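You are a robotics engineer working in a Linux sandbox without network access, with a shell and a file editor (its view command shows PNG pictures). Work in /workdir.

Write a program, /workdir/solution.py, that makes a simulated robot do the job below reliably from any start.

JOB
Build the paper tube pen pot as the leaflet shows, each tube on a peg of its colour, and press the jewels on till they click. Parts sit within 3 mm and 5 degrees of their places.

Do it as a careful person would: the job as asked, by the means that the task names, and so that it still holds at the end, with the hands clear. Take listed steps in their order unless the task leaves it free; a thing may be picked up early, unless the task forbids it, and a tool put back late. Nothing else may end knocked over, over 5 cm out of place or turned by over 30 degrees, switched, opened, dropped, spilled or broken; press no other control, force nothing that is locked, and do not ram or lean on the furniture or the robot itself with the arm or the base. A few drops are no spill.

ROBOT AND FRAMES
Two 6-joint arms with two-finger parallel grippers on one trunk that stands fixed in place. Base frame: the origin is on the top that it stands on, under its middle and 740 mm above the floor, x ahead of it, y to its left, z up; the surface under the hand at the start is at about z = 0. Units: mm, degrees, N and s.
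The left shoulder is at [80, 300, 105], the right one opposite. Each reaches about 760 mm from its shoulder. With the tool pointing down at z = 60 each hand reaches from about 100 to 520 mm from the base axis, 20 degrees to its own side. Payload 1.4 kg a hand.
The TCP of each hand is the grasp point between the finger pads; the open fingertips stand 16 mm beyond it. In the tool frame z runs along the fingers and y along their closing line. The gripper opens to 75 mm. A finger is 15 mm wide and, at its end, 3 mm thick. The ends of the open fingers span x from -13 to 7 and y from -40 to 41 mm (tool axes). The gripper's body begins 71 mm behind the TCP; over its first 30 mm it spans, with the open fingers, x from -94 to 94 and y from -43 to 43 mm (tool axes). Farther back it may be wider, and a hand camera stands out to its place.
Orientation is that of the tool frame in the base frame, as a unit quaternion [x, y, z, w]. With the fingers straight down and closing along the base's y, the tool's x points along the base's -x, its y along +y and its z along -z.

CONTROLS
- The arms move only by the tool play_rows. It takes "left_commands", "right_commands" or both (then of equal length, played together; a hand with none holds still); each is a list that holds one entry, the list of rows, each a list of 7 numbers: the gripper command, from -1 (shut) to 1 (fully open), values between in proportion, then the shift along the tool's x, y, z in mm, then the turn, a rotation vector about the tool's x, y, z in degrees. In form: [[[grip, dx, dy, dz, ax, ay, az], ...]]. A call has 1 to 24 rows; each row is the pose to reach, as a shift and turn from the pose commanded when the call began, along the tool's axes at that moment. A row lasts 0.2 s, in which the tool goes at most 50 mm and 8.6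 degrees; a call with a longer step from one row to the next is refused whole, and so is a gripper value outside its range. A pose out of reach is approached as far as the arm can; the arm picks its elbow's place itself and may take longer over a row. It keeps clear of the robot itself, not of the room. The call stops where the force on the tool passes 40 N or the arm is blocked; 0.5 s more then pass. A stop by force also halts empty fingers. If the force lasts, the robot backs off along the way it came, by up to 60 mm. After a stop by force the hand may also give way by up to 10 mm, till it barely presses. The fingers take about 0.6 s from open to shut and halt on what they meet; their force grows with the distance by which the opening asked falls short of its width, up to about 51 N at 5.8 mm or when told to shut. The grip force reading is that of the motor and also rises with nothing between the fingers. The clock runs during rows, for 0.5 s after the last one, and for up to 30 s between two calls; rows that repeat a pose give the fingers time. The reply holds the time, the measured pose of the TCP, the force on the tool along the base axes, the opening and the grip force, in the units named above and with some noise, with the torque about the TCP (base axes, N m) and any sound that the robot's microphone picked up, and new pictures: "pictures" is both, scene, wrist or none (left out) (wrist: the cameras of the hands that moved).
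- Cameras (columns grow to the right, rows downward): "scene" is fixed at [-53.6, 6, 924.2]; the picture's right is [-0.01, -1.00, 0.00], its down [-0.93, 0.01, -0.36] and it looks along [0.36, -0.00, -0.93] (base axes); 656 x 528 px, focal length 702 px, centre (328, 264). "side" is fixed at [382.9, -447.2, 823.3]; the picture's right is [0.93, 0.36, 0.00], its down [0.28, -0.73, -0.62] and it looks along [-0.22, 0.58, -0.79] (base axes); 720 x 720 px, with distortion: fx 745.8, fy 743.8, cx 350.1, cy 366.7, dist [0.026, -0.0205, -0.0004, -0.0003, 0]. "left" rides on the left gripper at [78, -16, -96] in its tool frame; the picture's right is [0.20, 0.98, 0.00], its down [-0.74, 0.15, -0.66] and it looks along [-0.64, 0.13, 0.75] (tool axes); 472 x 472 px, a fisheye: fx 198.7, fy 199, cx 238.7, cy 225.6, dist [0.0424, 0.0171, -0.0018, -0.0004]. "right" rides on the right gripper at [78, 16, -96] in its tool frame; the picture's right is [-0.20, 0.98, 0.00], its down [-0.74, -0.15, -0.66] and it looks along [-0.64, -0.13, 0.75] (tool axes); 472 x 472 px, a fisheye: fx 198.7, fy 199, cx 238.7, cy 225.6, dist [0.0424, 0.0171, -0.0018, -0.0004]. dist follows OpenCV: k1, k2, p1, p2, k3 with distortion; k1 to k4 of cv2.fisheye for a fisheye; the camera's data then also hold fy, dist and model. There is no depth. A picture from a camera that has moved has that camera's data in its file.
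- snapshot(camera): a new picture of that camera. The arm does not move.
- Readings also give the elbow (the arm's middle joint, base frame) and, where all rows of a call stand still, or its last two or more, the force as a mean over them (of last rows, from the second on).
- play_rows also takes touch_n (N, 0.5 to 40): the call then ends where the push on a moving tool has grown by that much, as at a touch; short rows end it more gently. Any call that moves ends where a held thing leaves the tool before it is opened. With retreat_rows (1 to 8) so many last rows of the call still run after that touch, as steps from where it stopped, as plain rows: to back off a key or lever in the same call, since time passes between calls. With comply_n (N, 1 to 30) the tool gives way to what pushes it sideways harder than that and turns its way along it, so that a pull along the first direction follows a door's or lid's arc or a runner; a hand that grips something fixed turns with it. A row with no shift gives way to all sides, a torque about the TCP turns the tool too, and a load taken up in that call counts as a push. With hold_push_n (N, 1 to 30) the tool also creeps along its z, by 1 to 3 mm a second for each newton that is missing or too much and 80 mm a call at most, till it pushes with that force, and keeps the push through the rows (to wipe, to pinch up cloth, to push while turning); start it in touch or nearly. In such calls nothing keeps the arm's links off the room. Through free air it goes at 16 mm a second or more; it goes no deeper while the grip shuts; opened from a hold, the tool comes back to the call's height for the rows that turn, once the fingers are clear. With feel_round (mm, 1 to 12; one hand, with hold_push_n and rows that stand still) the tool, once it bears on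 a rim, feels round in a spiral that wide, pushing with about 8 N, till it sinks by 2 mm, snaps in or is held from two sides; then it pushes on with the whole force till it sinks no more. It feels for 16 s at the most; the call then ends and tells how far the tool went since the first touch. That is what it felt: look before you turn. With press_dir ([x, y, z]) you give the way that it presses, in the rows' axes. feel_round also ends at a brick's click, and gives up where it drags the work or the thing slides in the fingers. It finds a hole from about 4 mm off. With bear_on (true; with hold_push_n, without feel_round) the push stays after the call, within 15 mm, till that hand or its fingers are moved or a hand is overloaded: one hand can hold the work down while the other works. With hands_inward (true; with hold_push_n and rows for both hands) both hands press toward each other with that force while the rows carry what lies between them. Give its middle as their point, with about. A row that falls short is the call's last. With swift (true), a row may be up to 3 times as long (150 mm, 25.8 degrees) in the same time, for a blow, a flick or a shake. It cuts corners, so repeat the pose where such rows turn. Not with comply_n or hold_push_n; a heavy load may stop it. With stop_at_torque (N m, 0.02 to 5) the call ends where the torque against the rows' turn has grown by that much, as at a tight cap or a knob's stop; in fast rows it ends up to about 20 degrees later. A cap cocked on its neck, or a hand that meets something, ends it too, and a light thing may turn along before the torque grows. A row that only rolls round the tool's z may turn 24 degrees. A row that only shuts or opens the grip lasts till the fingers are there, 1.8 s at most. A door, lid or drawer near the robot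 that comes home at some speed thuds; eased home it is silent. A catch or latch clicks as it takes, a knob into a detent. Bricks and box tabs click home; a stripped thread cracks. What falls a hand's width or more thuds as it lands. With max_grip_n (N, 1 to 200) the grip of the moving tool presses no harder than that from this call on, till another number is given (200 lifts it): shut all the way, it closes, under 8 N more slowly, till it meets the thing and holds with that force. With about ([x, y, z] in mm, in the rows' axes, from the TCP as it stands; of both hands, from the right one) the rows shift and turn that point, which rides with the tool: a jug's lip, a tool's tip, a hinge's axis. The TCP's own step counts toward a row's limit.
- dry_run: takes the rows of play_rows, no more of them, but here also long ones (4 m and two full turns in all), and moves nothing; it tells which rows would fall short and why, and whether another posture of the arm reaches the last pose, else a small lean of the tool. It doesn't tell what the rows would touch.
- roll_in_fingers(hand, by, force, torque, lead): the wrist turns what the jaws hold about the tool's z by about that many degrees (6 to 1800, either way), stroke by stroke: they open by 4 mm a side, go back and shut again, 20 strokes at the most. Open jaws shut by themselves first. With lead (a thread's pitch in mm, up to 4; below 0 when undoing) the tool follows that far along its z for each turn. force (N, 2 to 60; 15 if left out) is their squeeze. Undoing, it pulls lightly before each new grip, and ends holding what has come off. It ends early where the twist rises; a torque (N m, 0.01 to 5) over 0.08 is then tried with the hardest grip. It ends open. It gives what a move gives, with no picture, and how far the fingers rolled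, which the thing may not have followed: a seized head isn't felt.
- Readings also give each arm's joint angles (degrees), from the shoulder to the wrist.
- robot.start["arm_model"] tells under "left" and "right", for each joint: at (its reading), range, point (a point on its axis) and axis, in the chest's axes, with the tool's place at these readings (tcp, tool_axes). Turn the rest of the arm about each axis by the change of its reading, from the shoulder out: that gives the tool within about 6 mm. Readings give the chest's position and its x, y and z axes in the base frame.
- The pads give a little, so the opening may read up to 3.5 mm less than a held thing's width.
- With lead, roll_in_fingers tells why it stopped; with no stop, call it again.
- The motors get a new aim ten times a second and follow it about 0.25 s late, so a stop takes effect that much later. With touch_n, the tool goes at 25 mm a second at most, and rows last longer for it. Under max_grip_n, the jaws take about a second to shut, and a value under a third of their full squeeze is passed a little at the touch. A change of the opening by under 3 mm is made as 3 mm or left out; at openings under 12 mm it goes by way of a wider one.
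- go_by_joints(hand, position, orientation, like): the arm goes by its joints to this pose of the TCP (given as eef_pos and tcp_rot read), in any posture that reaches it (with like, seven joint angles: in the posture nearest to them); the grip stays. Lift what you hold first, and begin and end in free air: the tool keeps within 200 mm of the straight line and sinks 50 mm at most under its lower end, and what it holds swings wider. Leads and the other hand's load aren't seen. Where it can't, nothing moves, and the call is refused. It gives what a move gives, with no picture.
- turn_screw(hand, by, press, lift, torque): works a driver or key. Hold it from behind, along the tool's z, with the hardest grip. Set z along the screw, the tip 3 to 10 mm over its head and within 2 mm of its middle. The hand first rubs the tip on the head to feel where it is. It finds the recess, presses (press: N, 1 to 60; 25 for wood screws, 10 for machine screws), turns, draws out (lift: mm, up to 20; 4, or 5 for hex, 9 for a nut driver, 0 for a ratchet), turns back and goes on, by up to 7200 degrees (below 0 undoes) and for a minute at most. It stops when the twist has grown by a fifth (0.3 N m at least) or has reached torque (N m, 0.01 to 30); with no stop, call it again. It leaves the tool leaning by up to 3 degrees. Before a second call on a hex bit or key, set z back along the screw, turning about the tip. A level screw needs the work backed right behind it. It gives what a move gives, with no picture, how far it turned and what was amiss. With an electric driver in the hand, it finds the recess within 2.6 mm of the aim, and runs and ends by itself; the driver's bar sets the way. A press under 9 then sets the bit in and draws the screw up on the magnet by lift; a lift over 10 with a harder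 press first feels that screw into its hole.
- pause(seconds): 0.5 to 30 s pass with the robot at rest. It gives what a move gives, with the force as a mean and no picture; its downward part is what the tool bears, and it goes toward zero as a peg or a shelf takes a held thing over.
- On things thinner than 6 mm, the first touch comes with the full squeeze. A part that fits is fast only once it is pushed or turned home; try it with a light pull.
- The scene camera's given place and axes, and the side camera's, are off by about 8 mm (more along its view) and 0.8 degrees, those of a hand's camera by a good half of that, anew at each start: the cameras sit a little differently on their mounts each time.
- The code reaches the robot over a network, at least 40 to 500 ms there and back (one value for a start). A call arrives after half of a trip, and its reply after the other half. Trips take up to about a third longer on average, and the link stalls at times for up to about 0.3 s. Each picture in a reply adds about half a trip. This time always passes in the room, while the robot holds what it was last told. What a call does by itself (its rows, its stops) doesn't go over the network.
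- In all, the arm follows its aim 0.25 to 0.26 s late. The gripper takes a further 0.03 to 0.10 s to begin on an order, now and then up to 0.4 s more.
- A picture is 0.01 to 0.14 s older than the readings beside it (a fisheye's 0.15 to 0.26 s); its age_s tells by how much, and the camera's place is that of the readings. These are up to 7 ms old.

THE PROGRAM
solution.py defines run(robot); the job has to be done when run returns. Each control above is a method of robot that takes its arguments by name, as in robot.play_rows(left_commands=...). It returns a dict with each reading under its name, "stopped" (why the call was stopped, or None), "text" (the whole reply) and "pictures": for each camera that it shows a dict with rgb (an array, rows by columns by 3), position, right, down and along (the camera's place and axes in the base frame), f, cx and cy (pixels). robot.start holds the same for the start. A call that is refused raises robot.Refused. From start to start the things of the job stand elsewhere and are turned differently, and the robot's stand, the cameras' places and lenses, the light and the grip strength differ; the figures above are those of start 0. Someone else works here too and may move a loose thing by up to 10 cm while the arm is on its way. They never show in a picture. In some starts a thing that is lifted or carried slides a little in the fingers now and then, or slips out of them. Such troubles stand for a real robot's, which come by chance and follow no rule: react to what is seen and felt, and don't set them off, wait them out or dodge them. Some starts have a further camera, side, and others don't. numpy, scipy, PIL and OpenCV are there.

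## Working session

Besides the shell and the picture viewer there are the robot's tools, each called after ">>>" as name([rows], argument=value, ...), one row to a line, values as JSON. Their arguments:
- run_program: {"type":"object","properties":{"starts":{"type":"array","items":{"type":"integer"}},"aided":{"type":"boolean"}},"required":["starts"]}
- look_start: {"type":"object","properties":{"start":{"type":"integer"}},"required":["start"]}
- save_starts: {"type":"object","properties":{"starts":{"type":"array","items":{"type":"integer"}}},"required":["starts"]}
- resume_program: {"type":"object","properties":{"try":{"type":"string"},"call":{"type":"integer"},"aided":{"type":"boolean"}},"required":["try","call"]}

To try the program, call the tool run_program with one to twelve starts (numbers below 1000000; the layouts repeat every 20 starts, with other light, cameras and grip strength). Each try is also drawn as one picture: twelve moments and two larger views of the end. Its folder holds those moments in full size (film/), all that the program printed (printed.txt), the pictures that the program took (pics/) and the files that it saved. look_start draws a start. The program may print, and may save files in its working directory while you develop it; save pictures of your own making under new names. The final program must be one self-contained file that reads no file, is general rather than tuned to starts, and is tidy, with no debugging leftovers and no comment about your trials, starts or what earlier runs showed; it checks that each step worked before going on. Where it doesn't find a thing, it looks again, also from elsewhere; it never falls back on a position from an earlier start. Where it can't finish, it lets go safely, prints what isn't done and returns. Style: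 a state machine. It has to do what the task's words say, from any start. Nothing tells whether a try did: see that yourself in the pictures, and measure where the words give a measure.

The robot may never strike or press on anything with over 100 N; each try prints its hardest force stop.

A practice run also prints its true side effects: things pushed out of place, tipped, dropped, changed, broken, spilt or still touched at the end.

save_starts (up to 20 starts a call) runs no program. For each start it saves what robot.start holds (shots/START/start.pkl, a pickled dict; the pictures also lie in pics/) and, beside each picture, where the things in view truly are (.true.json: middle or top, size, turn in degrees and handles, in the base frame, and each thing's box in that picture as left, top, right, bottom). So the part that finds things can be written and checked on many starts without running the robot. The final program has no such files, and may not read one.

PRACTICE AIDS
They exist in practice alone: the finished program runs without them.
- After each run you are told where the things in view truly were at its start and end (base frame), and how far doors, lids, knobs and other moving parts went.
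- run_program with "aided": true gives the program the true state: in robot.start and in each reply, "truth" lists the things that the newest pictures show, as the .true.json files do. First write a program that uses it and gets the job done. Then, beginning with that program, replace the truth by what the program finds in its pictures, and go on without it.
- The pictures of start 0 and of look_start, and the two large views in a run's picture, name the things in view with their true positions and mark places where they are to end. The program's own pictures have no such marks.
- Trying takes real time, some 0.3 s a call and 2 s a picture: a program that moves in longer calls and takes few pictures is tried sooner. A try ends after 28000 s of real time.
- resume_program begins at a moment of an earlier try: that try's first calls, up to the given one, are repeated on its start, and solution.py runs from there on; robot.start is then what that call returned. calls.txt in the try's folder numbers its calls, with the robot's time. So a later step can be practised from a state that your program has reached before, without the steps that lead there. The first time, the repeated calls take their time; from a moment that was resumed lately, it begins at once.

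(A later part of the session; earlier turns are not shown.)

```bash
cd /workdir && cat p5_see.py p6_job.py
```

```text
# ---------------------------------------------------------------- finding the parts

def redness(c):
    return np.clip((c[..., 0] - np.maximum(c[..., 1], 0.85 * c[..., 2]) * 1.45) / (0.25 * c[..., 0] + 8), 0, 1) * np.clip(
        (c[..., 2] + 4) / (c[..., 1] + 4) * 4 - 2.4, 0, 1)


def goldness(c):
    return np.clip((np.minimum(c[..., 0] * 1.2, c[..., 1]) - c[..., 2] * 1.55) / (0.2 * c[..., 1] + 6), 0, 1)


def purpleness(c):
    return np.clip((np.minimum(c[..., 0], c[..., 2] / 1.25) - c[..., 1] * 1.02) / (0.1 * c[..., 1] + 6), 0, 1)


def blackness(c):
    return np.clip((0.4 - np.ptp(c, axis=-1) / (c.max(-1) + 10)) * 8, 0, 1) * np.clip(3 - 3.3 * c.mean(-1) / c.mean(), 0, 1)


def colour_name(samples):
    gold, purple = goldness(samples).mean(), purpleness(samples).mean()
    return "black" if max(gold, purple) < 0.25 else "gold" if gold > purple else "purple"


def hidden(view, points, posts=()):
    """Which points lie out of the picture, behind the camera's own hand or behind a post."""
    out = ~view.shows(view.project(points))
    way = points - view.eye
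    far = length(way)[:, None]
    if view.tool is not None:
        reach = np.minimum(np.arange(70.0, 175.0, 2.5), far - 1.5)
        x, y, z = np.moveaxis(apply(inverse(view.tool), view.eye + reach[..., None] * (way / far)[:, None]), -1, 0)
        back, thick = finger_at(z)
        across = np.abs(y) - view.opening / 2
        out |= ((z < 17) & (x > back - 1) & (x < FINGER_FRONT + 1)
                & (((across > 0) & (across < thick + 1.5)) | ((z < -52) & (np.abs(y) < 70)))).any(1)
    if len(posts):
        reach = np.minimum(np.arange(3.0, 200.0, 2.5), far)
        out |= (post_gaps(points[:, None] - reach[..., None] * (way / far)[:, None], posts) < 0.4).any(1)
    return out


def contour(part, place, view, posts):
    """The part's outline that the view shows: own points, and their normals in the picture."""
    lines = part.outline(apply(inverse(place), view.eye))
    lines = lines[~hidden(view, apply(place, lines[:, 0]), posts)]
    here, on = (view.project(apply(place, lines[:, 0] + k * lines[:, 1])) for k in (0, 0.1))
    return lines[:, 0], unit(on - here)[:, ::-1] * [1, -1]


def crispness(part, view, pixels, normals, wide=1.0):
    """How clearly the picture shows an edge (or a light ridge) across these pixels, from 0 to 1."""
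    if part.ridge:
        a, b, mid = (sample(view.logs, pixels + s * normals).mean(-1) for s in (2.5, -2.5, 0))
        return np.clip((mid - np.maximum(a, b)) / 0.6, 0, 1)
    a, b, c, d = (sample(view.logs, pixels + s * wide * n) for n in (normals, normals[:, ::-1] * [1, -1]) for s in (1, -1))
    return np.clip((length(a - b) - 0.7 * length(c - d)) / 0.3, 0, 1)


def rate(part, view, posts=()):
    """How well the part's outline, within a pixel or two, lies on the picture."""
    return fit(part, [view], np.array([0.7, 0.7, 0.7, 0, 0, 0]), posts=posts)[1]


def fit(part, views, spread, pivot=None, search=None, posts=()):
    """Lay the part's outline on the pictures; returns its pose and how well it lies, from 0 to 1.

    It may shift and turn by about spread (mm, degrees) along the axes of pivot; search lists such nudges to begin from.
    """
    pivot = part.pose if pivot is None else pivot
    own = inverse(pivot) @ part.pose

    def placed(x):
        return pivot @ nudged(np.eye(4), x) @ own

    x = np.zeros(6)
    if search is not None:
        rating, count = 0.0, 0
        for view in views:
            points, normals = contour(part, part.pose, view, posts)
            if len(points):
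                rating += crispness(part, view, view.project(apply(placed(search), points)), normals, 1.3).sum(1)
                count += len(points)
        x = search[np.argmax(rating / max(count, 1) - 0.03 * length(search / (np.abs(search).max(0) + 1e-6)))]
    first, spread = x, np.maximum(spread, 1e-3)
    steps = np.arange(-4, 4.1, 0.5)
    for width in (2.0, 1.5, 1.0, 0.8, 0.8):
        info, pull, shown = np.diag(spread ** -2.0), (first - x) / spread ** 2, []
        tries = placed(x + np.vstack([np.zeros(6), np.eye(6) * 0.01]))
        for view in views:
            points, normals = contour(part, tries[0], view, posts)
            if not len(points):
                continue
            pixels = view.project(apply(tries, points))
            slopes = ((pixels[1:] - pixels[0]) * normals).sum(-1).T / 0.01
            profile = sample(view.smooth, pixels[0][:, None] + steps[:, None] * normals[:, None])
            if part.ridge:
                signal = np.maximum(profile.mean(-1) - np.median(profile.mean(-1), 1)[:, None], 0)[:, 1:-1]
            else:
                signal = length(profile[:, 2:] - profile[:, :-2])
            peaks = (signal[:, 1:-1] >= signal[:, 2:]) & (signal[:, 1:-1] > signal[:, :-2])
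            merit = peaks * np.sqrt(signal[:, 1:-1]) * np.exp(-(steps[2:-2] / width) ** 2 / 4)
            k, rows = merit.argmax(1) + 1, np.arange(len(points))
            before, peak, after = (signal[rows, k + i] for i in (-1, 0, 1))
            miss = steps[k + 1] + 0.25 * (after - before) / np.maximum(2 * peak - before - after, 1e-3)
            strength = np.clip(peak / (0.15 * profile.mean((1, 2)) + 6) - 0.25, 0, 1) * (merit.max(1) > 0)
            weight = strength / (1 + (miss / (0.7 * width)) ** 2) ** 2 * (1.0 if view.sure else 0.1)
            info, pull = info + slopes.T * weight @ slopes, pull + slopes.T @ (weight * miss)
            shown.append(crispness(part, view, pixels[0], normals))
        if not shown:
            return part.pose, 0.0
        x = x + np.linalg.solve(info, pull)
    shown = np.concatenate(shown)
    return placed(x), shown.sum() / max(len(shown), 20)


class Hold:
    """How a part sits in the fingers, and how crisp each point of its outline looked there."""

    USUAL = np.array([4, 4, 5, 10, 10, 10.0])

    def __init__(self, part, view, posts):
        self.part, self.pose = part, inverse(view.tool) @ part.pose
        self.points, self.normals = contour(part, part.pose, view, ())
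        points = apply(part.pose, self.points)
        self.crisp = np.where(hidden(view, points, posts), 0.7, crispness(part, view, view.project(points), self.normals, 1.3))

    def slide(self, view, posts):
        """The part's pose that explains the picture best, and by how much it beats the known one."""
        part, pads = self.part, view.tool @ PADS
        places = pads @ nudged(np.eye(4), part.slides) @ inverse(PADS) @ self.pose
        seen = ~hidden(view, apply(view.tool @ self.pose, self.points), posts)
        pixels, normals, crisp = view.project(apply(places, self.points[seen])), self.normals[seen], self.crisp[seen]
        telling = np.minimum((pixels * normals).sum(-1).std(0), 3)
        size = length(part.slides / self.USUAL)
        rating = np.minimum(crispness(part, view, pixels, normals, 1.3), crisp) @ telling / max(telling @ crisp, 30) - size / 20
        return places[rating.argmax()], rating.max() - rating[size < 0.45].max()


class Level:
    """Pictures laid on a level plane over the mat, a mm to the pixel."""

    CORNER = np.array([MAT_U[0] - 20, MAT_V[0] - 20])
    SIZE = (int(LEAFLET_U - CORNER[0]), int(-2 * CORNER[1]))

    def __init__(self, views, z):
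        self.z = z
        points = grid(*(c + np.arange(0, n + 3, 4) for c, n in zip(self.CORNER, self.SIZE)), [z])
        shape = (len(np.arange(0, self.SIZE[0] + 3, 4)), -1)
        fine = np.stack(np.meshgrid(*(np.arange(n) / 4 for n in self.SIZE), indexing="ij")[::-1], -1)
        self.images, self.weights = [], []
        for view in views:
            pixels = sample(np.float32(view.project(points).reshape(*shape, 2)), fine)
            steep = (view.eye[2] - z) / length(points - view.eye)
            sharp = np.clip(view.focal[0] * steep / length(points - view.eye) - 0.3, 0, 1)
            self.images.append(sample(view.smooth, pixels))
            self.weights.append(sample(np.float32(sharp.reshape(shape)), fine) * view.shows(pixels)
                                * (sample(view.hand_mask(), pixels) == 0))

    @staticmethod
    def round(image, radius, count):
        """The image shifted to each of count points on a circle."""
        return np.array([cv2.warpAffine(image, np.float32([[1, 0, -v], [0, 1, -u]]), image.shape[1::-1],
                                        borderMode=cv2.BORDER_REPLICATE) for u, v, _ in circle(radius, 0, count)])

    def peaks(self, ratings, least, apart, weights=None):
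        """The places where the pictures' mean rating peaks, the best first."""
        weights = np.array(self.weights if weights is None else weights)
        rating = np.float32((np.array(ratings) * weights).sum(0) / (weights.sum(0) + 0.1))
        found = []
        while rating.max() > least and len(found) < 30:
            at = np.unravel_index(rating.argmax(), rating.shape)
            found.append((np.r_[self.CORNER + at, self.z], rating.max()))
            cv2.circle(rating, (int(at[1]), int(at[0])), apart, 0, -1)
        return found


def spot_tubes(views, foot):
    """Where upright tubes may be: light rings round dark bores."""
    level, ratings = Level(views, foot + TUBE_LEN), []
    for image in level.images:
        light = np.log(image.max(2) + 8)
        rise = level.round(light, (TUBE_R + TUBE_BORE) / 2, 16) - level.round(light, TUBE_BORE - 2.5, 16)
        ratings.append(np.maximum(np.sort(np.clip(rise / 0.4, -1, 1), 0)[1:10].mean(0), 0))
    return level.peaks(ratings, 0.2, 16)


def spot_rims(views):
    """Where the rim may be: an even ring that stands out from what lies in and round it."""
    level, ratings, weights = Level(views, MAT_Z + RIM_HIGH), [], []
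    for image, weight in zip(level.images, level.weights):
        logs, seen = np.log(cv2.GaussianBlur(image, (0, 0), 1) + 12), level.round(weight, 40, 16)
        edges = [length(level.round(logs, r + 2, 16) - level.round(logs, r - 2, 16)) for r in (RIM_HOLE, RIM_R + 2.5)]
        plate = level.round(np.float32(~is_mat_blue(image)), 34, 16) * level.round(np.float32(~is_mat_blue(image)), 47, 16)
        ratings.append((np.clip(np.minimum(*edges) / 0.3, 0, 1) * plate * seen).sum(0) / (seen.sum(0) + 1e-3))
        weights.append(seen.mean(0) * ((seen > 0).mean(0) > 0.5))
    return level.peaks(ratings, 0.45, 40, weights)


def spot_jewels(views):
    """Where jewels may be: small red spots with no red round them."""
    level, ratings = Level(views, MAT_Z + 12), []
    for image in level.images:
        red = cv2.GaussianBlur(np.float32(redness(image)), (0, 0), 3)
        ratings.append(red - np.sort(level.round(red, 17, 12), 0)[-3])
    return level.peaks(ratings, 0.15, 15)


def spot_dividers(views):
    """Where the upright divider may be: gold at every height, also above the tubes."""
    levels = [Level(views, MAT_Z + CARD_LEN - k) for k in (6, 20, 45, 70)]
    gold = np.array([[goldness(image) for image in level.images] for level in levels]).min(0)
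    weights = np.array([level.weights for level in levels]).min(0) > 0
    return levels[0].peaks([cv2.GaussianBlur(np.float32(g), (0, 0), 2) for g in gold], 0.3, 30, weights)


def spot_strays(views, colour, posts):
    """Poses in which a tube of this colour may lie or lean: lines through free space that all pictures show so."""
    axes = np.arange(MAT_U[0] - 60, LEAFLET_U, 5), span(MAT_V[1] + 60, 5), MAT_Z + np.arange(0, 115, 5)
    points, tint, count = grid(*axes), 0.0, 0.7
    for view in views:
        pixels = view.project(points)
        seen = view.shows(pixels) & (sample(view.hand_mask(), pixels) == 0)
        image = {"gold": goldness, "black": blackness, "purple": purpleness}[colour](view.smooth)
        tint, count = tint + seen * sample(np.float32(image), pixels), count + seen
    free = (post_gaps(points, posts) > 4) & (points[:, 2] > MAT_Z)
    field, free = (k.reshape([len(a) for a in axes]) for k in (tint / count, free))
    field = (field - gaussian_filter(field, 3.5)) * free
    middles = points[np.argsort(-field.ravel())[:3000]]
    slants = grid(np.arange(0, 360, 10), [0, 10, 20, 32, 45, 58, 70, 80, 90])
    turns = turn(slants[:, :1] * UP) @ turn(slants[:, 1:] * [0, 1, 0])
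    rating = 0.0
    for along in np.linspace(-40, 40, 9):
        at = np.round((middles[:, None] + along * turns[:, :, 2] - points[0]) / 5).astype(int)
        rating += field[tuple(np.moveaxis(np.clip(at, 0, np.array(field.shape) - 1), -1, 0))] / 9
    for _ in range(12):
        m, t = np.unravel_index(rating.argmax(), rating.shape)
        if rating[m, t] > 0.15:
            yield pose(middles[m], turns[t]) @ pose(-TUBE_LEN / 2 * UP)
        rating[length((middles - middles[m]) @ turns[t] * [1, 1, 0.4]) < 15] = 0


def refit(part, views, reach, posts=()):
    """Fit a part that stands on its own, within reach of where it is thought to be; returns how well it lies."""
    shifts = span(reach, max(1.0, reach / 8))
    search = np.unique(nudges(x=shifts, y=shifts, rz=span(4, 2)) * part.free, axis=0)
    part.pose, quality = fit(part, views, 2 * part.free, search=search, posts=posts)
    return quality


def seen_colour(views, points, normals, posts=()):
    """The colour of a surface, from the pictures that face it."""
    samples = [view.colours(points[~hidden(view, points, posts) & ((unit(view.eye - points) * normals).sum(1) > 0.3)])
               for view in views]
    samples = np.vstack(samples)
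    return colour_name(samples) if len(samples) > 5 else None


def tube_colour(tube, views, posts=()):
    sides = circle(1, 0, 16)
    points = np.vstack([circle((TUBE_R + TUBE_BORE) / 2, TUBE_LEN, 16)] + [TUBE_R * sides + z * UP for z in (84, 76)])
    normals = np.vstack([np.tile(UP, (16, 1)), sides, sides])
    return seen_colour(views, apply(tube.pose, points), normals @ tube.pose[:3, :3].T, posts)


def find_base(views):
    """The base with its pegs' colours, its slot along its own y; None if it isn't seen."""
    base = Base(pose([0, 0, MAT_Z]))
    quality = refit(base, views, 6)
    cap = np.vstack([circle(2, 0, 6), circle(4.5, -3, 12)]) + (PEG_Z - BASE_Z) * UP
    normals = unit(np.vstack([np.tile(UP, (6, 1)), circle(1, 0.5, 12)]))
    base.peg_colours = [seen_colour(views, peg + cap, normals) for peg in base.pegs()]
    if base.peg_colours[0] == base.peg_colours[-1] == "gold":
        base.pose, base.peg_colours = base.pose @ spun(90.0), base.peg_colours[3:] + base.peg_colours[:3]
    return base if quality > 0.08 and all(base.peg_colours.count(c) == 4 for c in COLOURS) else None


def find_tubes(views, posts):
    """The tubes that stand beside the base, then those on it, the clearest first; posts() tells what may hide them."""
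    for foot in (MAT_Z, BASE_Z):
        for spot, _ in spot_tubes(views, foot):
            tube = Tube(pose(spot - TUBE_LEN * UP))
            if (np.abs(spot[:2]).max() < BASE_HALF) == (foot == BASE_Z) and refit(tube, views, 2, posts()) > 0.66:
                tube.colour = tube_colour(tube, views, posts())
                if tube.colour:
                    yield tube


def find_stray(views, colour, posts):
    """The tube of this colour that has fallen somewhere; None if it isn't seen."""
    best, least = None, 0.74
    for place in spot_strays(views, colour, posts):
        tube = Tube(place, colour)
        for reach in (9.0, 5.0, 2.5):
            shifts, turns = span(reach, reach / 2), span(reach, reach)
            tube.pose, quality = fit(tube, views, np.array([2, 2, 3, 3, 3, 0]), tube.pose @ pose(TUBE_LEN / 2 * UP),
                                     nudges(x=shifts, y=shifts, z=shifts, rx=turns, ry=turns), posts)
        if quality > least and post_gaps(tube.middle[None], posts)[0] > 2:
            best, least = tube, quality
        if least > 0.85:
            break
    return best


def find_rims(views, posts):
    for spot, _ in spot_rims(views):
        rim = Rim(pose(spot - RIM_HIGH * UP))
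        if np.abs(spot[:2]).max() > BASE_HALF + 30 and refit(rim, views, 4, posts()) > 0.55:
            turn_to_studs(rim, views)
            yield rim


def find_dividers(views, posts):
    for spot, _ in spot_dividers(views):
        card = Divider(pose([*spot[:2], MAT_Z]))
        tries = []
        for angle in np.arange(0, 180, 15.0):
            card.pose = pose([*spot[:2], MAT_Z]) @ spun(angle)
            tries.append(fit(card, views, np.array([2, 2, 0, 0, 0, 3]), search=nudges(x=span(12, 2), y=span(26, 2)),
                             posts=posts()))
        card.pose, quality = max(tries, key=lambda t: t[1])
        if quality > 0.55:
            yield card


def find_jewels(views, posts):
    for spot, _ in spot_jewels(views):
        jewel = Jewel(pose([*spot[:2], MAT_Z]))
        if refit(jewel, views, 4, posts()) > 0.4:
            yield jewel


def turn_to_studs(rim, views, most=45.0, free=(0, 1, 2, 3), posts=()):
    """Turn the rim's pose about its axis so that its free studs lie on those in the pictures, if these show any."""
    angles = span(most, 0.25)
    studs = STUDS[list(free)] + 2 * UP
    patch = np.vstack([[0, 0, 0], circle(1.2, 0, 6), circle(2.4, 0, 8)])
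    rating, count = np.zeros(len(angles)), np.zeros(len(angles))
    for view in views:
        places = apply(rim.pose @ spun(angles), studs)
        seen = ~hidden(view, places.reshape(-1, 3), posts).reshape(places.shape[:2])
        on, by = (view.colours(places[:, :, None] + k @ rim.pose[:3, :3].T) for k in (patch, circle(7, -2, 8)))
        yellow = [np.log((c[..., 0] + c[..., 1] + 20) / (2 * c[..., 2] + 20)) for c in (on, by)]
        rating += (np.clip(yellow[0].mean(-1) - np.median(yellow[1], -1), -0.2, 1) * seen).sum(1)
        count += seen.sum(1)
    rating /= np.maximum(count, 1) + 0.5
    near = np.abs(angles - angles[rating.argmax()]) < 6
    weight = np.maximum(rating - 0.5 * rating.max(), 0) * near + 1e-9
    if rating.max() > 0.12:
        rim.pose = rim.pose @ spun(angles @ weight / weight.sum())
    return rating.max()


# ---------------------------------------------------------------- the job

class Cell:
    """The two arms and what is known of the kit."""

    def __init__(self, robot):
        self.robot, self.arms, self.fixed = robot, [], {}
        self.base, self.parts, self.fixtures = None, [], []
        self.chance = np.random.default_rng(0)

    def other(self, arm):
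        return self.arms[arm is self.arms[0]]

    def some(self, kind):
        return [part for part in self.parts if isinstance(part, kind)]

    def posts(self, skip=()):
        if self.base is None:
            return [post([u, -200], [u, 200], 60, MAT_Z + CARD_LEN) for u in (-10, 100)]
        return self.fixtures + [p for part in [self.base] + self.parts if part not in skip for p in part.posts()]

    def space(self, arm, opening=None, skip=(), load=None):
        return Space(arm, self.other(arm), self.posts(skip), arm.opening if opening is None else opening, load)

    def snapshot(self, camera):
        return View(self.robot.snapshot(camera=camera)["pictures"][camera])

    def overview(self):
        """New pictures of those fixed cameras that are near enough to tell the parts."""
        views = []
        for camera, place in self.fixed.items():
            if length(place[:3, 3]) < 1450:
                view = self.snapshot(camera).at(place)
                found = GridMarks(view).best(view.eye[None], view.pose[None, :3, :3], least=0.4)
                views.append(view if found is None else view.at(found[0]))
        return views

    def travel(self, arm, goal, space=None, margin=8.0, **options):
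        why = arm.go((space or self.space(arm)).route(goal, margin), slack=15.0, **options)
        if why:
            raise Trouble(f"the {arm.name} arm was stopped on its way: {why}")

    def visit(self, arm, tools, costs, margin, **options):
        """Go to the best of these poses that a free way leads to; returns whether there was one."""
        space = self.space(arm)
        for k in np.argsort(costs)[:16:3]:
            if np.isfinite(costs[k]):
                try:
                    route = space.route(tools[k], margin)
                except Trouble:
                    continue
                why = arm.go(route, slack=25.0, **options)
                if why:
                    raise Trouble(f"the {arm.name} arm was stopped on its way: {why}")
                return True
        return False

    def peer(self, arm, spot, margin=12.0, shun=(), **options):
        """Take the hand's camera over spot, on another side than in the views to shun; returns whether it got there."""
        picks = grid([0, -40, 40], [0, -40, 40], np.arange(0, 360, 20), [12, 22, 34])
        tools = pose(np.c_[picks[:, :2] + spot[:2], np.full(len(picks), 200)], tool_axes(picks[:, 2], picks[:, 3]))
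        costs = self.space(arm).cost(tools, margin + 5) + length(picks[:, :2]) / 40 + picks[:, 3] / 30
        for view in shun:
            costs += 8 * np.exp(-(length((tools @ arm.mount)[:, :2, 3] - view.eye[:2]) / 90) ** 2)
        return self.visit(arm, tools, costs, margin, **options)

    def park(self, arm):
        """Take the arm as far from the work as it can go."""
        space = self.space(arm)
        picks = grid(arm.ahead + arm.side * np.arange(-120, 46, 15), [210, 250, 290], [215, 260], [0], [-20, -32], [0])
        tools = space.tools_at(picks)
        costs = space.cost(tools, 15.0) / 10 - length(tools[:, :2, 3] - [30, 0]) / 50 + picks[:, 1] / 60
        if not (costs[length(tools[:, :3, 3] - arm.tool[:3, 3]) < 30] < costs.min() + 0.3).any():
            self.visit(arm, tools, costs, 12.0, look=False)

    def look_over(self, arm, take, vary):
        """Go over the arm's half of the mat; returns the pictures that take() gives on the way."""
        spots = np.array([[140, 140], [0, 170], [20, 30], [150, 20]]) * [1, arm.side] + self.chance.uniform(-vary, vary, (4, 2))
        return [take() for spot in spots if self.peer(arm, spot, 20.0, opening=75)]

    def calibrate(self, arm, vary):
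        views = self.look_over(arm, arm.picture, vary)
        if not views or not arm.calibrate(views):
            raise Trouble(f"the {arm.name} camera doesn't see its fingers")
        for view in views:
            arm.posed(view, wide=True)
        return [arm.posed(view, wide=True) for view in views]
```

```bash
cd /workdir && sed -n 1,330p p7_states.py
```

```text
class Plan:
    """Which arm takes a part how, where the part goes, and how it sits in the fingers.

    A tight plan only gets the part out of a narrow place and sets it down where there is room.
    """

    def __init__(self, cost, arm, part, grip, lift, tight=False):
        self.cost, self.arm, self.part, self.grip, self.lift, self.tight = cost, arm, part, grip, lift, tight
        self.opening = part.narrow if tight else part.opening
        self.home, self.seat, self.turn = part.pose, None, 0.0
        self.hold = self.held = None
        self.slid, self.tries = False, 0

    def over(self, height):
        """The tool's pose this far up the way out from the grip."""
        tool = self.part.pose @ self.grip
        return shifted(tool, height * (way_out(tool) if self.tight else UP))


def way_out(tools):
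    """The steepest way up along the pads' faces."""
    return unit(UP - tools[..., 2:3, 1] * tools[..., :3, 1])


def line_cost(space, tools, heights, margin=2.5):
    """The cost of going the way out from each tool pose."""
    flat = tools.reshape(-1, 4, 4)
    total = np.zeros(len(flat))
    for height in sorted(heights, reverse=True):
        live = np.isfinite(total)
        if live.any():
            cost = space.cost(shifted(flat[live], height * way_out(flat[live])), 8.0 if height == max(heights) else margin)
            total[live] = np.maximum(total[live], cost)
    return total.reshape(tools.shape[:-2])


def sight_cost(space, tools, spots):
    """A cost for tool poses from which something stands before these spots."""
    spots, eyes = spots[..., None, :], (tools @ space.arm.mount)[..., None, :3, 3]
    sight = spots + np.linspace(0.1, 0.6, 11)[:, None] * (eyes - spots)
    return np.clip(2 - post_gaps(sight, space.posts).min(-1) / 4, 0, 3)


class Handling(Cell):
    """The moves and looks that the states are made of."""

    def __init__(self, robot):
        super().__init__(robot)
        self.plan, self.filled, self.shunned = None, {}, []

    def steps_left(self):
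        """The leaflet's steps that aren't done: each its kind of part, the colour and the free seats."""
        steps = [(Tube, c, [i for i in range(12) if self.base.peg_colours[i] == c]) for c in COLOURS]
        steps += [(Rim, None, [0]), (Divider, None, [0]), (Jewel, None, range(4))]
        steps = [(kind, colour, [i for i in seats if (kind, i) not in self.filled]) for kind, colour, seats in steps]
        return [step for step in steps if step[2]]

    def free_seats(self):
        return self.steps_left()[0][2]

    def seat_pose(self, kind, seat):
        if kind is Tube:
            return pose(self.base.pegs()[seat])
        if kind is Jewel:
            return pose(self.filled[Rim, 0].studs()[seat])
        return shifted(self.base.pose, (BASE_Z - MAT_Z + (kind is Rim) * (TUBE_LEN - RIM_COLLAR)) * UP)

    def target(self):
        """Where the held part is to go: to its seat, or with none, back to where it stood."""
        plan = self.plan
        return (plan.home if plan.seat is None else self.seat_pose(type(plan.part), plan.seat)) @ spun(plan.turn)

    def height(self):
        return self.plan.part.spot[2] - self.target()[2, 3]

    def tool_for(self, height, aside=0.0):
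        """The tool's pose that holds the part at this height over its target, and this far outside it."""
        target = self.target()
        outward = unit((target[:3, 3] - self.base.spot) * [1, 1, 0])
        return shifted(target, height * UP + aside * outward) @ inverse(self.plan.held)

    def identify(self, views):
        """Bring the list of loose parts up to date with these pictures."""
        self.parts = [part for part in self.parts if part.placed or (
            not isinstance(part, Divider) and refit(part, views, 2, self.posts([part])) > 0.66)]
        for kind, find, count in ((Tube, find_tubes, 12), (Divider, find_dividers, 1), (Rim, find_rims, 1),
                                  (Jewel, find_jewels, 4)):
            for part in find(views, self.posts) if len(self.some(kind)) < count else ():
                if len(self.some(kind)) < count and all(length((part.spot - p.spot)[:2]) > 15 for p in self.some(kind)):
                    self.parts.append(part)
        for colour in COLOURS:
            if sum(tube.colour == colour for tube in self.some(Tube)) < 4:
                self.parts += filter(None, [find_stray(views, colour, self.posts())])

    # -- planning

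    def dislike(self, tools):
        """A cost for tool poses like those with which this step has failed."""
        eyes = apply(tools, [[80, 0, -100]])[..., 0, :]
        return sum(3 * np.exp(-(length(eyes - apply(t, [80, 0, -100])) / 45) ** 2) for t in self.shunned)

    def put_costs(self, arm, parts, seats, ways, leeway=0.0):
        """For each seat, the cost of setting a part down on it with each of these tool poses (the part's frame)."""
        kind = type(parts[0])
        space = self.space(arm, kind.width + 13, parts + self.some(Rim) * (kind is Jewel))
        space.leeway = leeway
        places = np.array([self.seat_pose(kind, seat) for seat in seats]).reshape(-1, *[1] * (ways.ndim - 2), 4, 4)
        tools = places @ ways
        costs = line_cost(space, tools, kind.drop) + self.dislike(tools)
        return costs + sight_cost(space, tools, places[..., :3, 3]) if kind is Jewel else costs

    def take_costs(self, arm, part, ways, opening, lift, margin=2.5):
        """The cost of taking a part with each of these tool poses (the part's frame)."""
        space, tools = self.space(arm, opening, [part]), part.pose @ ways
        costs = line_cost(space, tools, lift, margin) + self.dislike(tools)
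        return costs + sight_cost(space, tools, part.spot + 6 * UP) if isinstance(part, Jewel) else costs

    def weigh(self, arm, parts, seats, lift):
        """The best way for this arm to bring one of the parts to one of the seats."""
        kind = type(parts[0])
        ways = spun(kind.turns)[:, None] @ kind.grips
        bias = np.abs(np.degrees(np.arccos(-kind.grips[:, 2, 2])) - kind.pitch[0]) / kind.pitch[1]
        takes = np.array([self.take_costs(arm, part, ways, kind.opening, lift) for part in parts])
        takes[[part.fallen for part in parts]] = np.inf
        total = takes.min((0, 1)) + self.put_costs(arm, parts, seats, ways).min((0, 1)) + bias
        g = total.argmin()
        p, t = np.unravel_index(takes[..., g].argmin(), takes.shape[:2])
        return Plan(total[g], arm, parts[p], ways[t, g], lift)

    def resting_places(self, arm, part):
        """Poses on the mat with room all round; a fallen tube may also lie across before the robot, handy to stand up."""
        spots = grid(np.arange(30, 190, 30), span(180, 30), [MAT_Z])
        room = np.min([post_gaps(spots, self.posts([part])), length(spots[:, :2]) - 85]
                      + [length(spots - other.middle) - 80 for other in self.parts if other.fallen and other is not part], 0)
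        spots = pose(spots[room >= min(30 + length(part.balls[:, :2]).max() + part.balls[0, 3], np.sort(room)[-6])])
        if part.fallen and isinstance(part, Tube):
            lying = spots @ spun(arm.ahead) @ pose([0, TUBE_LEN / 2, TUBE_R], turn([90, 0, 0]))
            spots = np.vstack([spots, lying])[:, None] @ part.ends
        return (spots[..., None, :, :] @ spun(part.turns)).reshape(-1, 4, 4)

    def rest_costs(self, arm, part, homes, ways, heights):
        """For each of these tool poses (the part's frame), the cost of setting the part down in each of the homes."""
        costs = line_cost(self.space(arm, part.width + 13, [part]), homes @ ways[:, None], heights)
        return costs + length(homes[:, :2, 3] - [130, 0]) / 150 + 15 * (np.abs(homes[:, 2, 2]) < 0.5)

    def weigh_tight(self, arm, part):
        """The way with the most room for this arm to get a part out of a narrow place, or a fallen tube on its feet."""
        ways, homes = part.tight_grips(), self.chance.permutation(self.resting_places(arm, part))[:300]
        bias = self.rest_costs(arm, part, homes, ways[0], part.lift[:-1]).min(1) / 2 + 4 * (part.pose @ ways)[..., 2, 2]
        for lift, margin in [(lift, m) for m in (3.5, 2.0, 0.7, -1.0) for lift in (part.lift, part.lift[:-1])]:
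            costs = self.take_costs(arm, part, ways, part.narrow, lift, margin) + bias - 2 * margin
            if np.isfinite(costs.min()):
                break
        return Plan(costs.min(), arm, part, ways.reshape(-1, 4, 4)[costs.argmin()], lift, tight=True)

    def make_room(self, parts):
        """A tight plan for one of these parts, or else for a loose tube that may be in its way."""
        others = [tube for tube in self.some(Tube) if not tube.placed and tube not in parts]
        others.sort(key=lambda tube: length(tube.spot - parts[0].middle))
        for group in [parts] + [[tube] for tube in others[:2]]:
            plan = min((self.weigh_tight(arm, part) for arm in self.arms for part in group), key=lambda p: p.cost)
            if np.isfinite(plan.cost):
                break
        return plan

    # -- looking

    def resight(self, part, views):
        """Make sure that a loose part still stands where it stood, and refine its place."""
        posts = self.posts([part])
        if min(refit(part, views, 4, posts), rate(part, views[-1], posts)) < 0.45:
            raise Trouble(f"the {part.name} isn't where it was")
        if isinstance(part, Rim):
            turn_to_studs(part, views, 10)

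    def holds(self):
        plan = self.plan
        return plan.arm.shut and abs(plan.arm.opening + 1 - plan.part.width) < min(3.5, plan.part.width / 2)

    def watch(self, view, clear=True):
        """Find how the part sits in the fingers now; only clear of the pot does a picture tell a slide for sure."""
        plan = self.plan
        part, posts = plan.part, self.posts([plan.part])
        if not self.holds():
            raise Trouble(f"the {part.name} left the fingers")
        part.pose = view.tool @ plan.hold.pose
        other, gain = plan.hold.slide(view, posts)
        slid = gain > 0.06 and (clear or isinstance(part, Rim))
        if gain > 0.16 and not slid:
            raise Trouble(f"the {part.name} seems to have slid in the fingers")
        part.pose = other if slid else part.pose
        found = fit(part, [view], part.play * (1 + slid), view.tool @ PADS, posts=posts)[0]
        if length(apply(found, part.balls[:, :3]) - apply(part.pose, part.balls[:, :3])).max() > 0.5:
            part.pose = found
        if isinstance(part, Rim):
            turn_to_studs(part, [view], 15)
        if slid:
            plan.hold, plan.slid = Hold(part, view, posts), True
        plan.held = inverse(view.tool) @ part.pose

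    def follow_base(self, view):
        """The base has a little play between its stops; one picture corrects its place only in part."""
        base = self.base
        found = fit(base, [view], 0.5 * base.free, posts=self.posts([base]))[0]
        base.pose = nudged(base.pose, 0.3 * gap(base.pose, found))

    def follow_rim(self, view):
        """Find the rim on the pot, and by its bare studs, while the held jewel hides none, how it is turned."""
        rim = self.filled[Rim, 0]
        rim.pose = shifted(rim.pose, (self.seat_pose(Rim, 0)[2, 3] - rim.spot[2]) * UP)
        posts = self.posts([self.base, rim] + self.some(Tube))
        if refit(rim, [view], 3, posts) < 0.4:
            raise Trouble("the rim isn't seen on the pot")
        if self.height() > 13:
            turn_to_studs(rim, [view], 10, self.free_seats(), self.posts([self.base, rim, self.plan.part] + self.some(Tube)))

    def follow_crown(self, view):
        """Find the rim with its jewels; returns its right pose, and how far that lies off for a jewel at the worst."""
        rim = self.filled[Rim, 0]
        crown = Crown(rim, {self.plan.seat} | {seat for kind, seat in self.filled if kind is Jewel})
        if refit(crown, [view], 3, self.filled[Divider, 0].posts()) > 0.4:
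            rim.pose = crown.pose
        rights = [gap(rim.pose, self.seat_pose(Rim, 0) @ spun(a)) * [1, 1, 0, 0, 0, 1] for a in rim.turns]
        right = nudged(rim.pose, min(rights, key=length))
        return right, length(apply(right, STUDS) - rim.studs()).max()

    def look(self, view):
        self.watch(view, clear=False)
        if isinstance(self.plan.part, Jewel) and self.plan.seat is not None and not self.plan.arm.clicked:
            self.follow_rim(view)

    def find_placed(self, views):
        """Fit the part that was let go; returns how well its outline lies and whether it is in its place."""
        part = self.plan.part
        part.pose = self.target()
        part.pose, quality = fit(part, views, np.array([0.7, 0.7, 3, 0.5, 0.5, 0.5]), search=part.misfits,
                                 posts=self.posts([part]))
        if isinstance(part, Rim):
            turn_to_studs(part, views, 15)
        miss = gap(self.target(), part.pose)
        return quality, isinstance(part, Jewel) or (length(miss[:2]) < 2.6 and miss[2] < 3 and length(miss[3:]) < 3.5)

    # -- moving

    def settle(self, arm, goal, within=0.8, **options):
        """Move to goal(view), looking anew after each move, till the tool is there."""
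        target = goal(None)
        for _ in range(5):
            why = arm.go([target], **options)
            if why:
                raise Trouble(f"the {arm.name} hand was stopped: {why}")
            target = goal(arm.see())
            miss = gap(arm.tool, target)
            if length(miss[:3] * [1, 1, 0.6]) < within and length(miss[3:]) < 0.8:
                break

    def bring(self, height, aside=0.0):
        """Carry the part through free air to this height over its target."""
        plan = self.plan
        load = np.c_[apply(plan.held, plan.part.balls[:, :3]), plan.part.balls[:, 3]]
        self.travel(plan.arm, self.tool_for(height, aside), self.space(plan.arm, None, [plan.part], load))
        view = plan.arm.see()
        self.watch(view)
        return view

    def hover(self, height, aside=0.0, within=0.8, offset=(0, 0, 0)):
        def goal(view):
            if view:
                self.look(view)
            return shifted(self.tool_for(height, aside), offset)

        self.settle(self.plan.arm, goal, within, speed=15, touch_n=8)

    def sink(self, height, touch=6.0, speed=4.0, offset=(0, 0, 0)):
        """Lower the part to this height over its target; returns the height at which it has stopped."""
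        arm = self.plan.arm
        arm.go([shifted(self.tool_for(height), offset)], speed=speed, touch_n=touch)
        self.look(arm.see())
        return self.height()

    def press(self, arm):
        """Press straight down, harder by steps till a click is heard, and ease off."""
        give, pressed = arm.chain.give(arm.read), 0
        while not arm.clicked and pressed < 42 and arm.reading("contact_force")[2] < 29:
            step = 6 if pressed else 12
            if arm.play([nudged(arm.read, step * give)], speed=3, rest=3, look=False, slack=30):
                pressed = 0
                break
            pressed += step
        arm.play([nudged(arm.read, -pressed * give)], speed=5, slack=30)

    def let_go(self):
        plan = self.plan
        plan.arm.play([], opening=plan.part.width + 13, rest=3, look=False)
        plan.hold = plan.held = None
        plan.arm.go([shifted(plan.arm.tool, 20 * UP), shifted(plan.arm.tool, 45 * UP)], speed=12)

    @staticmethod
    def rise(arm):
        """Take the hand up, clear of the parts if its reach allows."""
        tools = shifted(arm.tool, np.arange(10.0, 150, 10)[:, None] * way_out(arm.tool))
        reach = np.cumprod(arm.posture(tools)[0] > 1).astype(bool) & (tools[:, 2, 3] < 260)
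        if reach.any():
            arm.go(tools[reach][-1:], speed=20)


class Job(Handling):
    """The state machine: each state is a method that returns the next one, or raises Trouble."""

    PATIENCE = 9

    def __init__(self, robot):
        super().__init__(robot)
        self.failures, self.trouble = 0, None

    def work(self, state):
        while state:
            try:
                state = state()
            except (Trouble, self.robot.Refused, np.linalg.LinAlgError) as trouble:
                self.failures += 1
                if self.failures <= self.PATIENCE:
                    self.trouble, state = trouble, self.recover
                else:
                    state = {1: self.give_up, 2: self.finish}.get(self.failures - self.PATIENCE, self.report)

    def begin(self):
        """Find the mat with the fixed cameras."""
```

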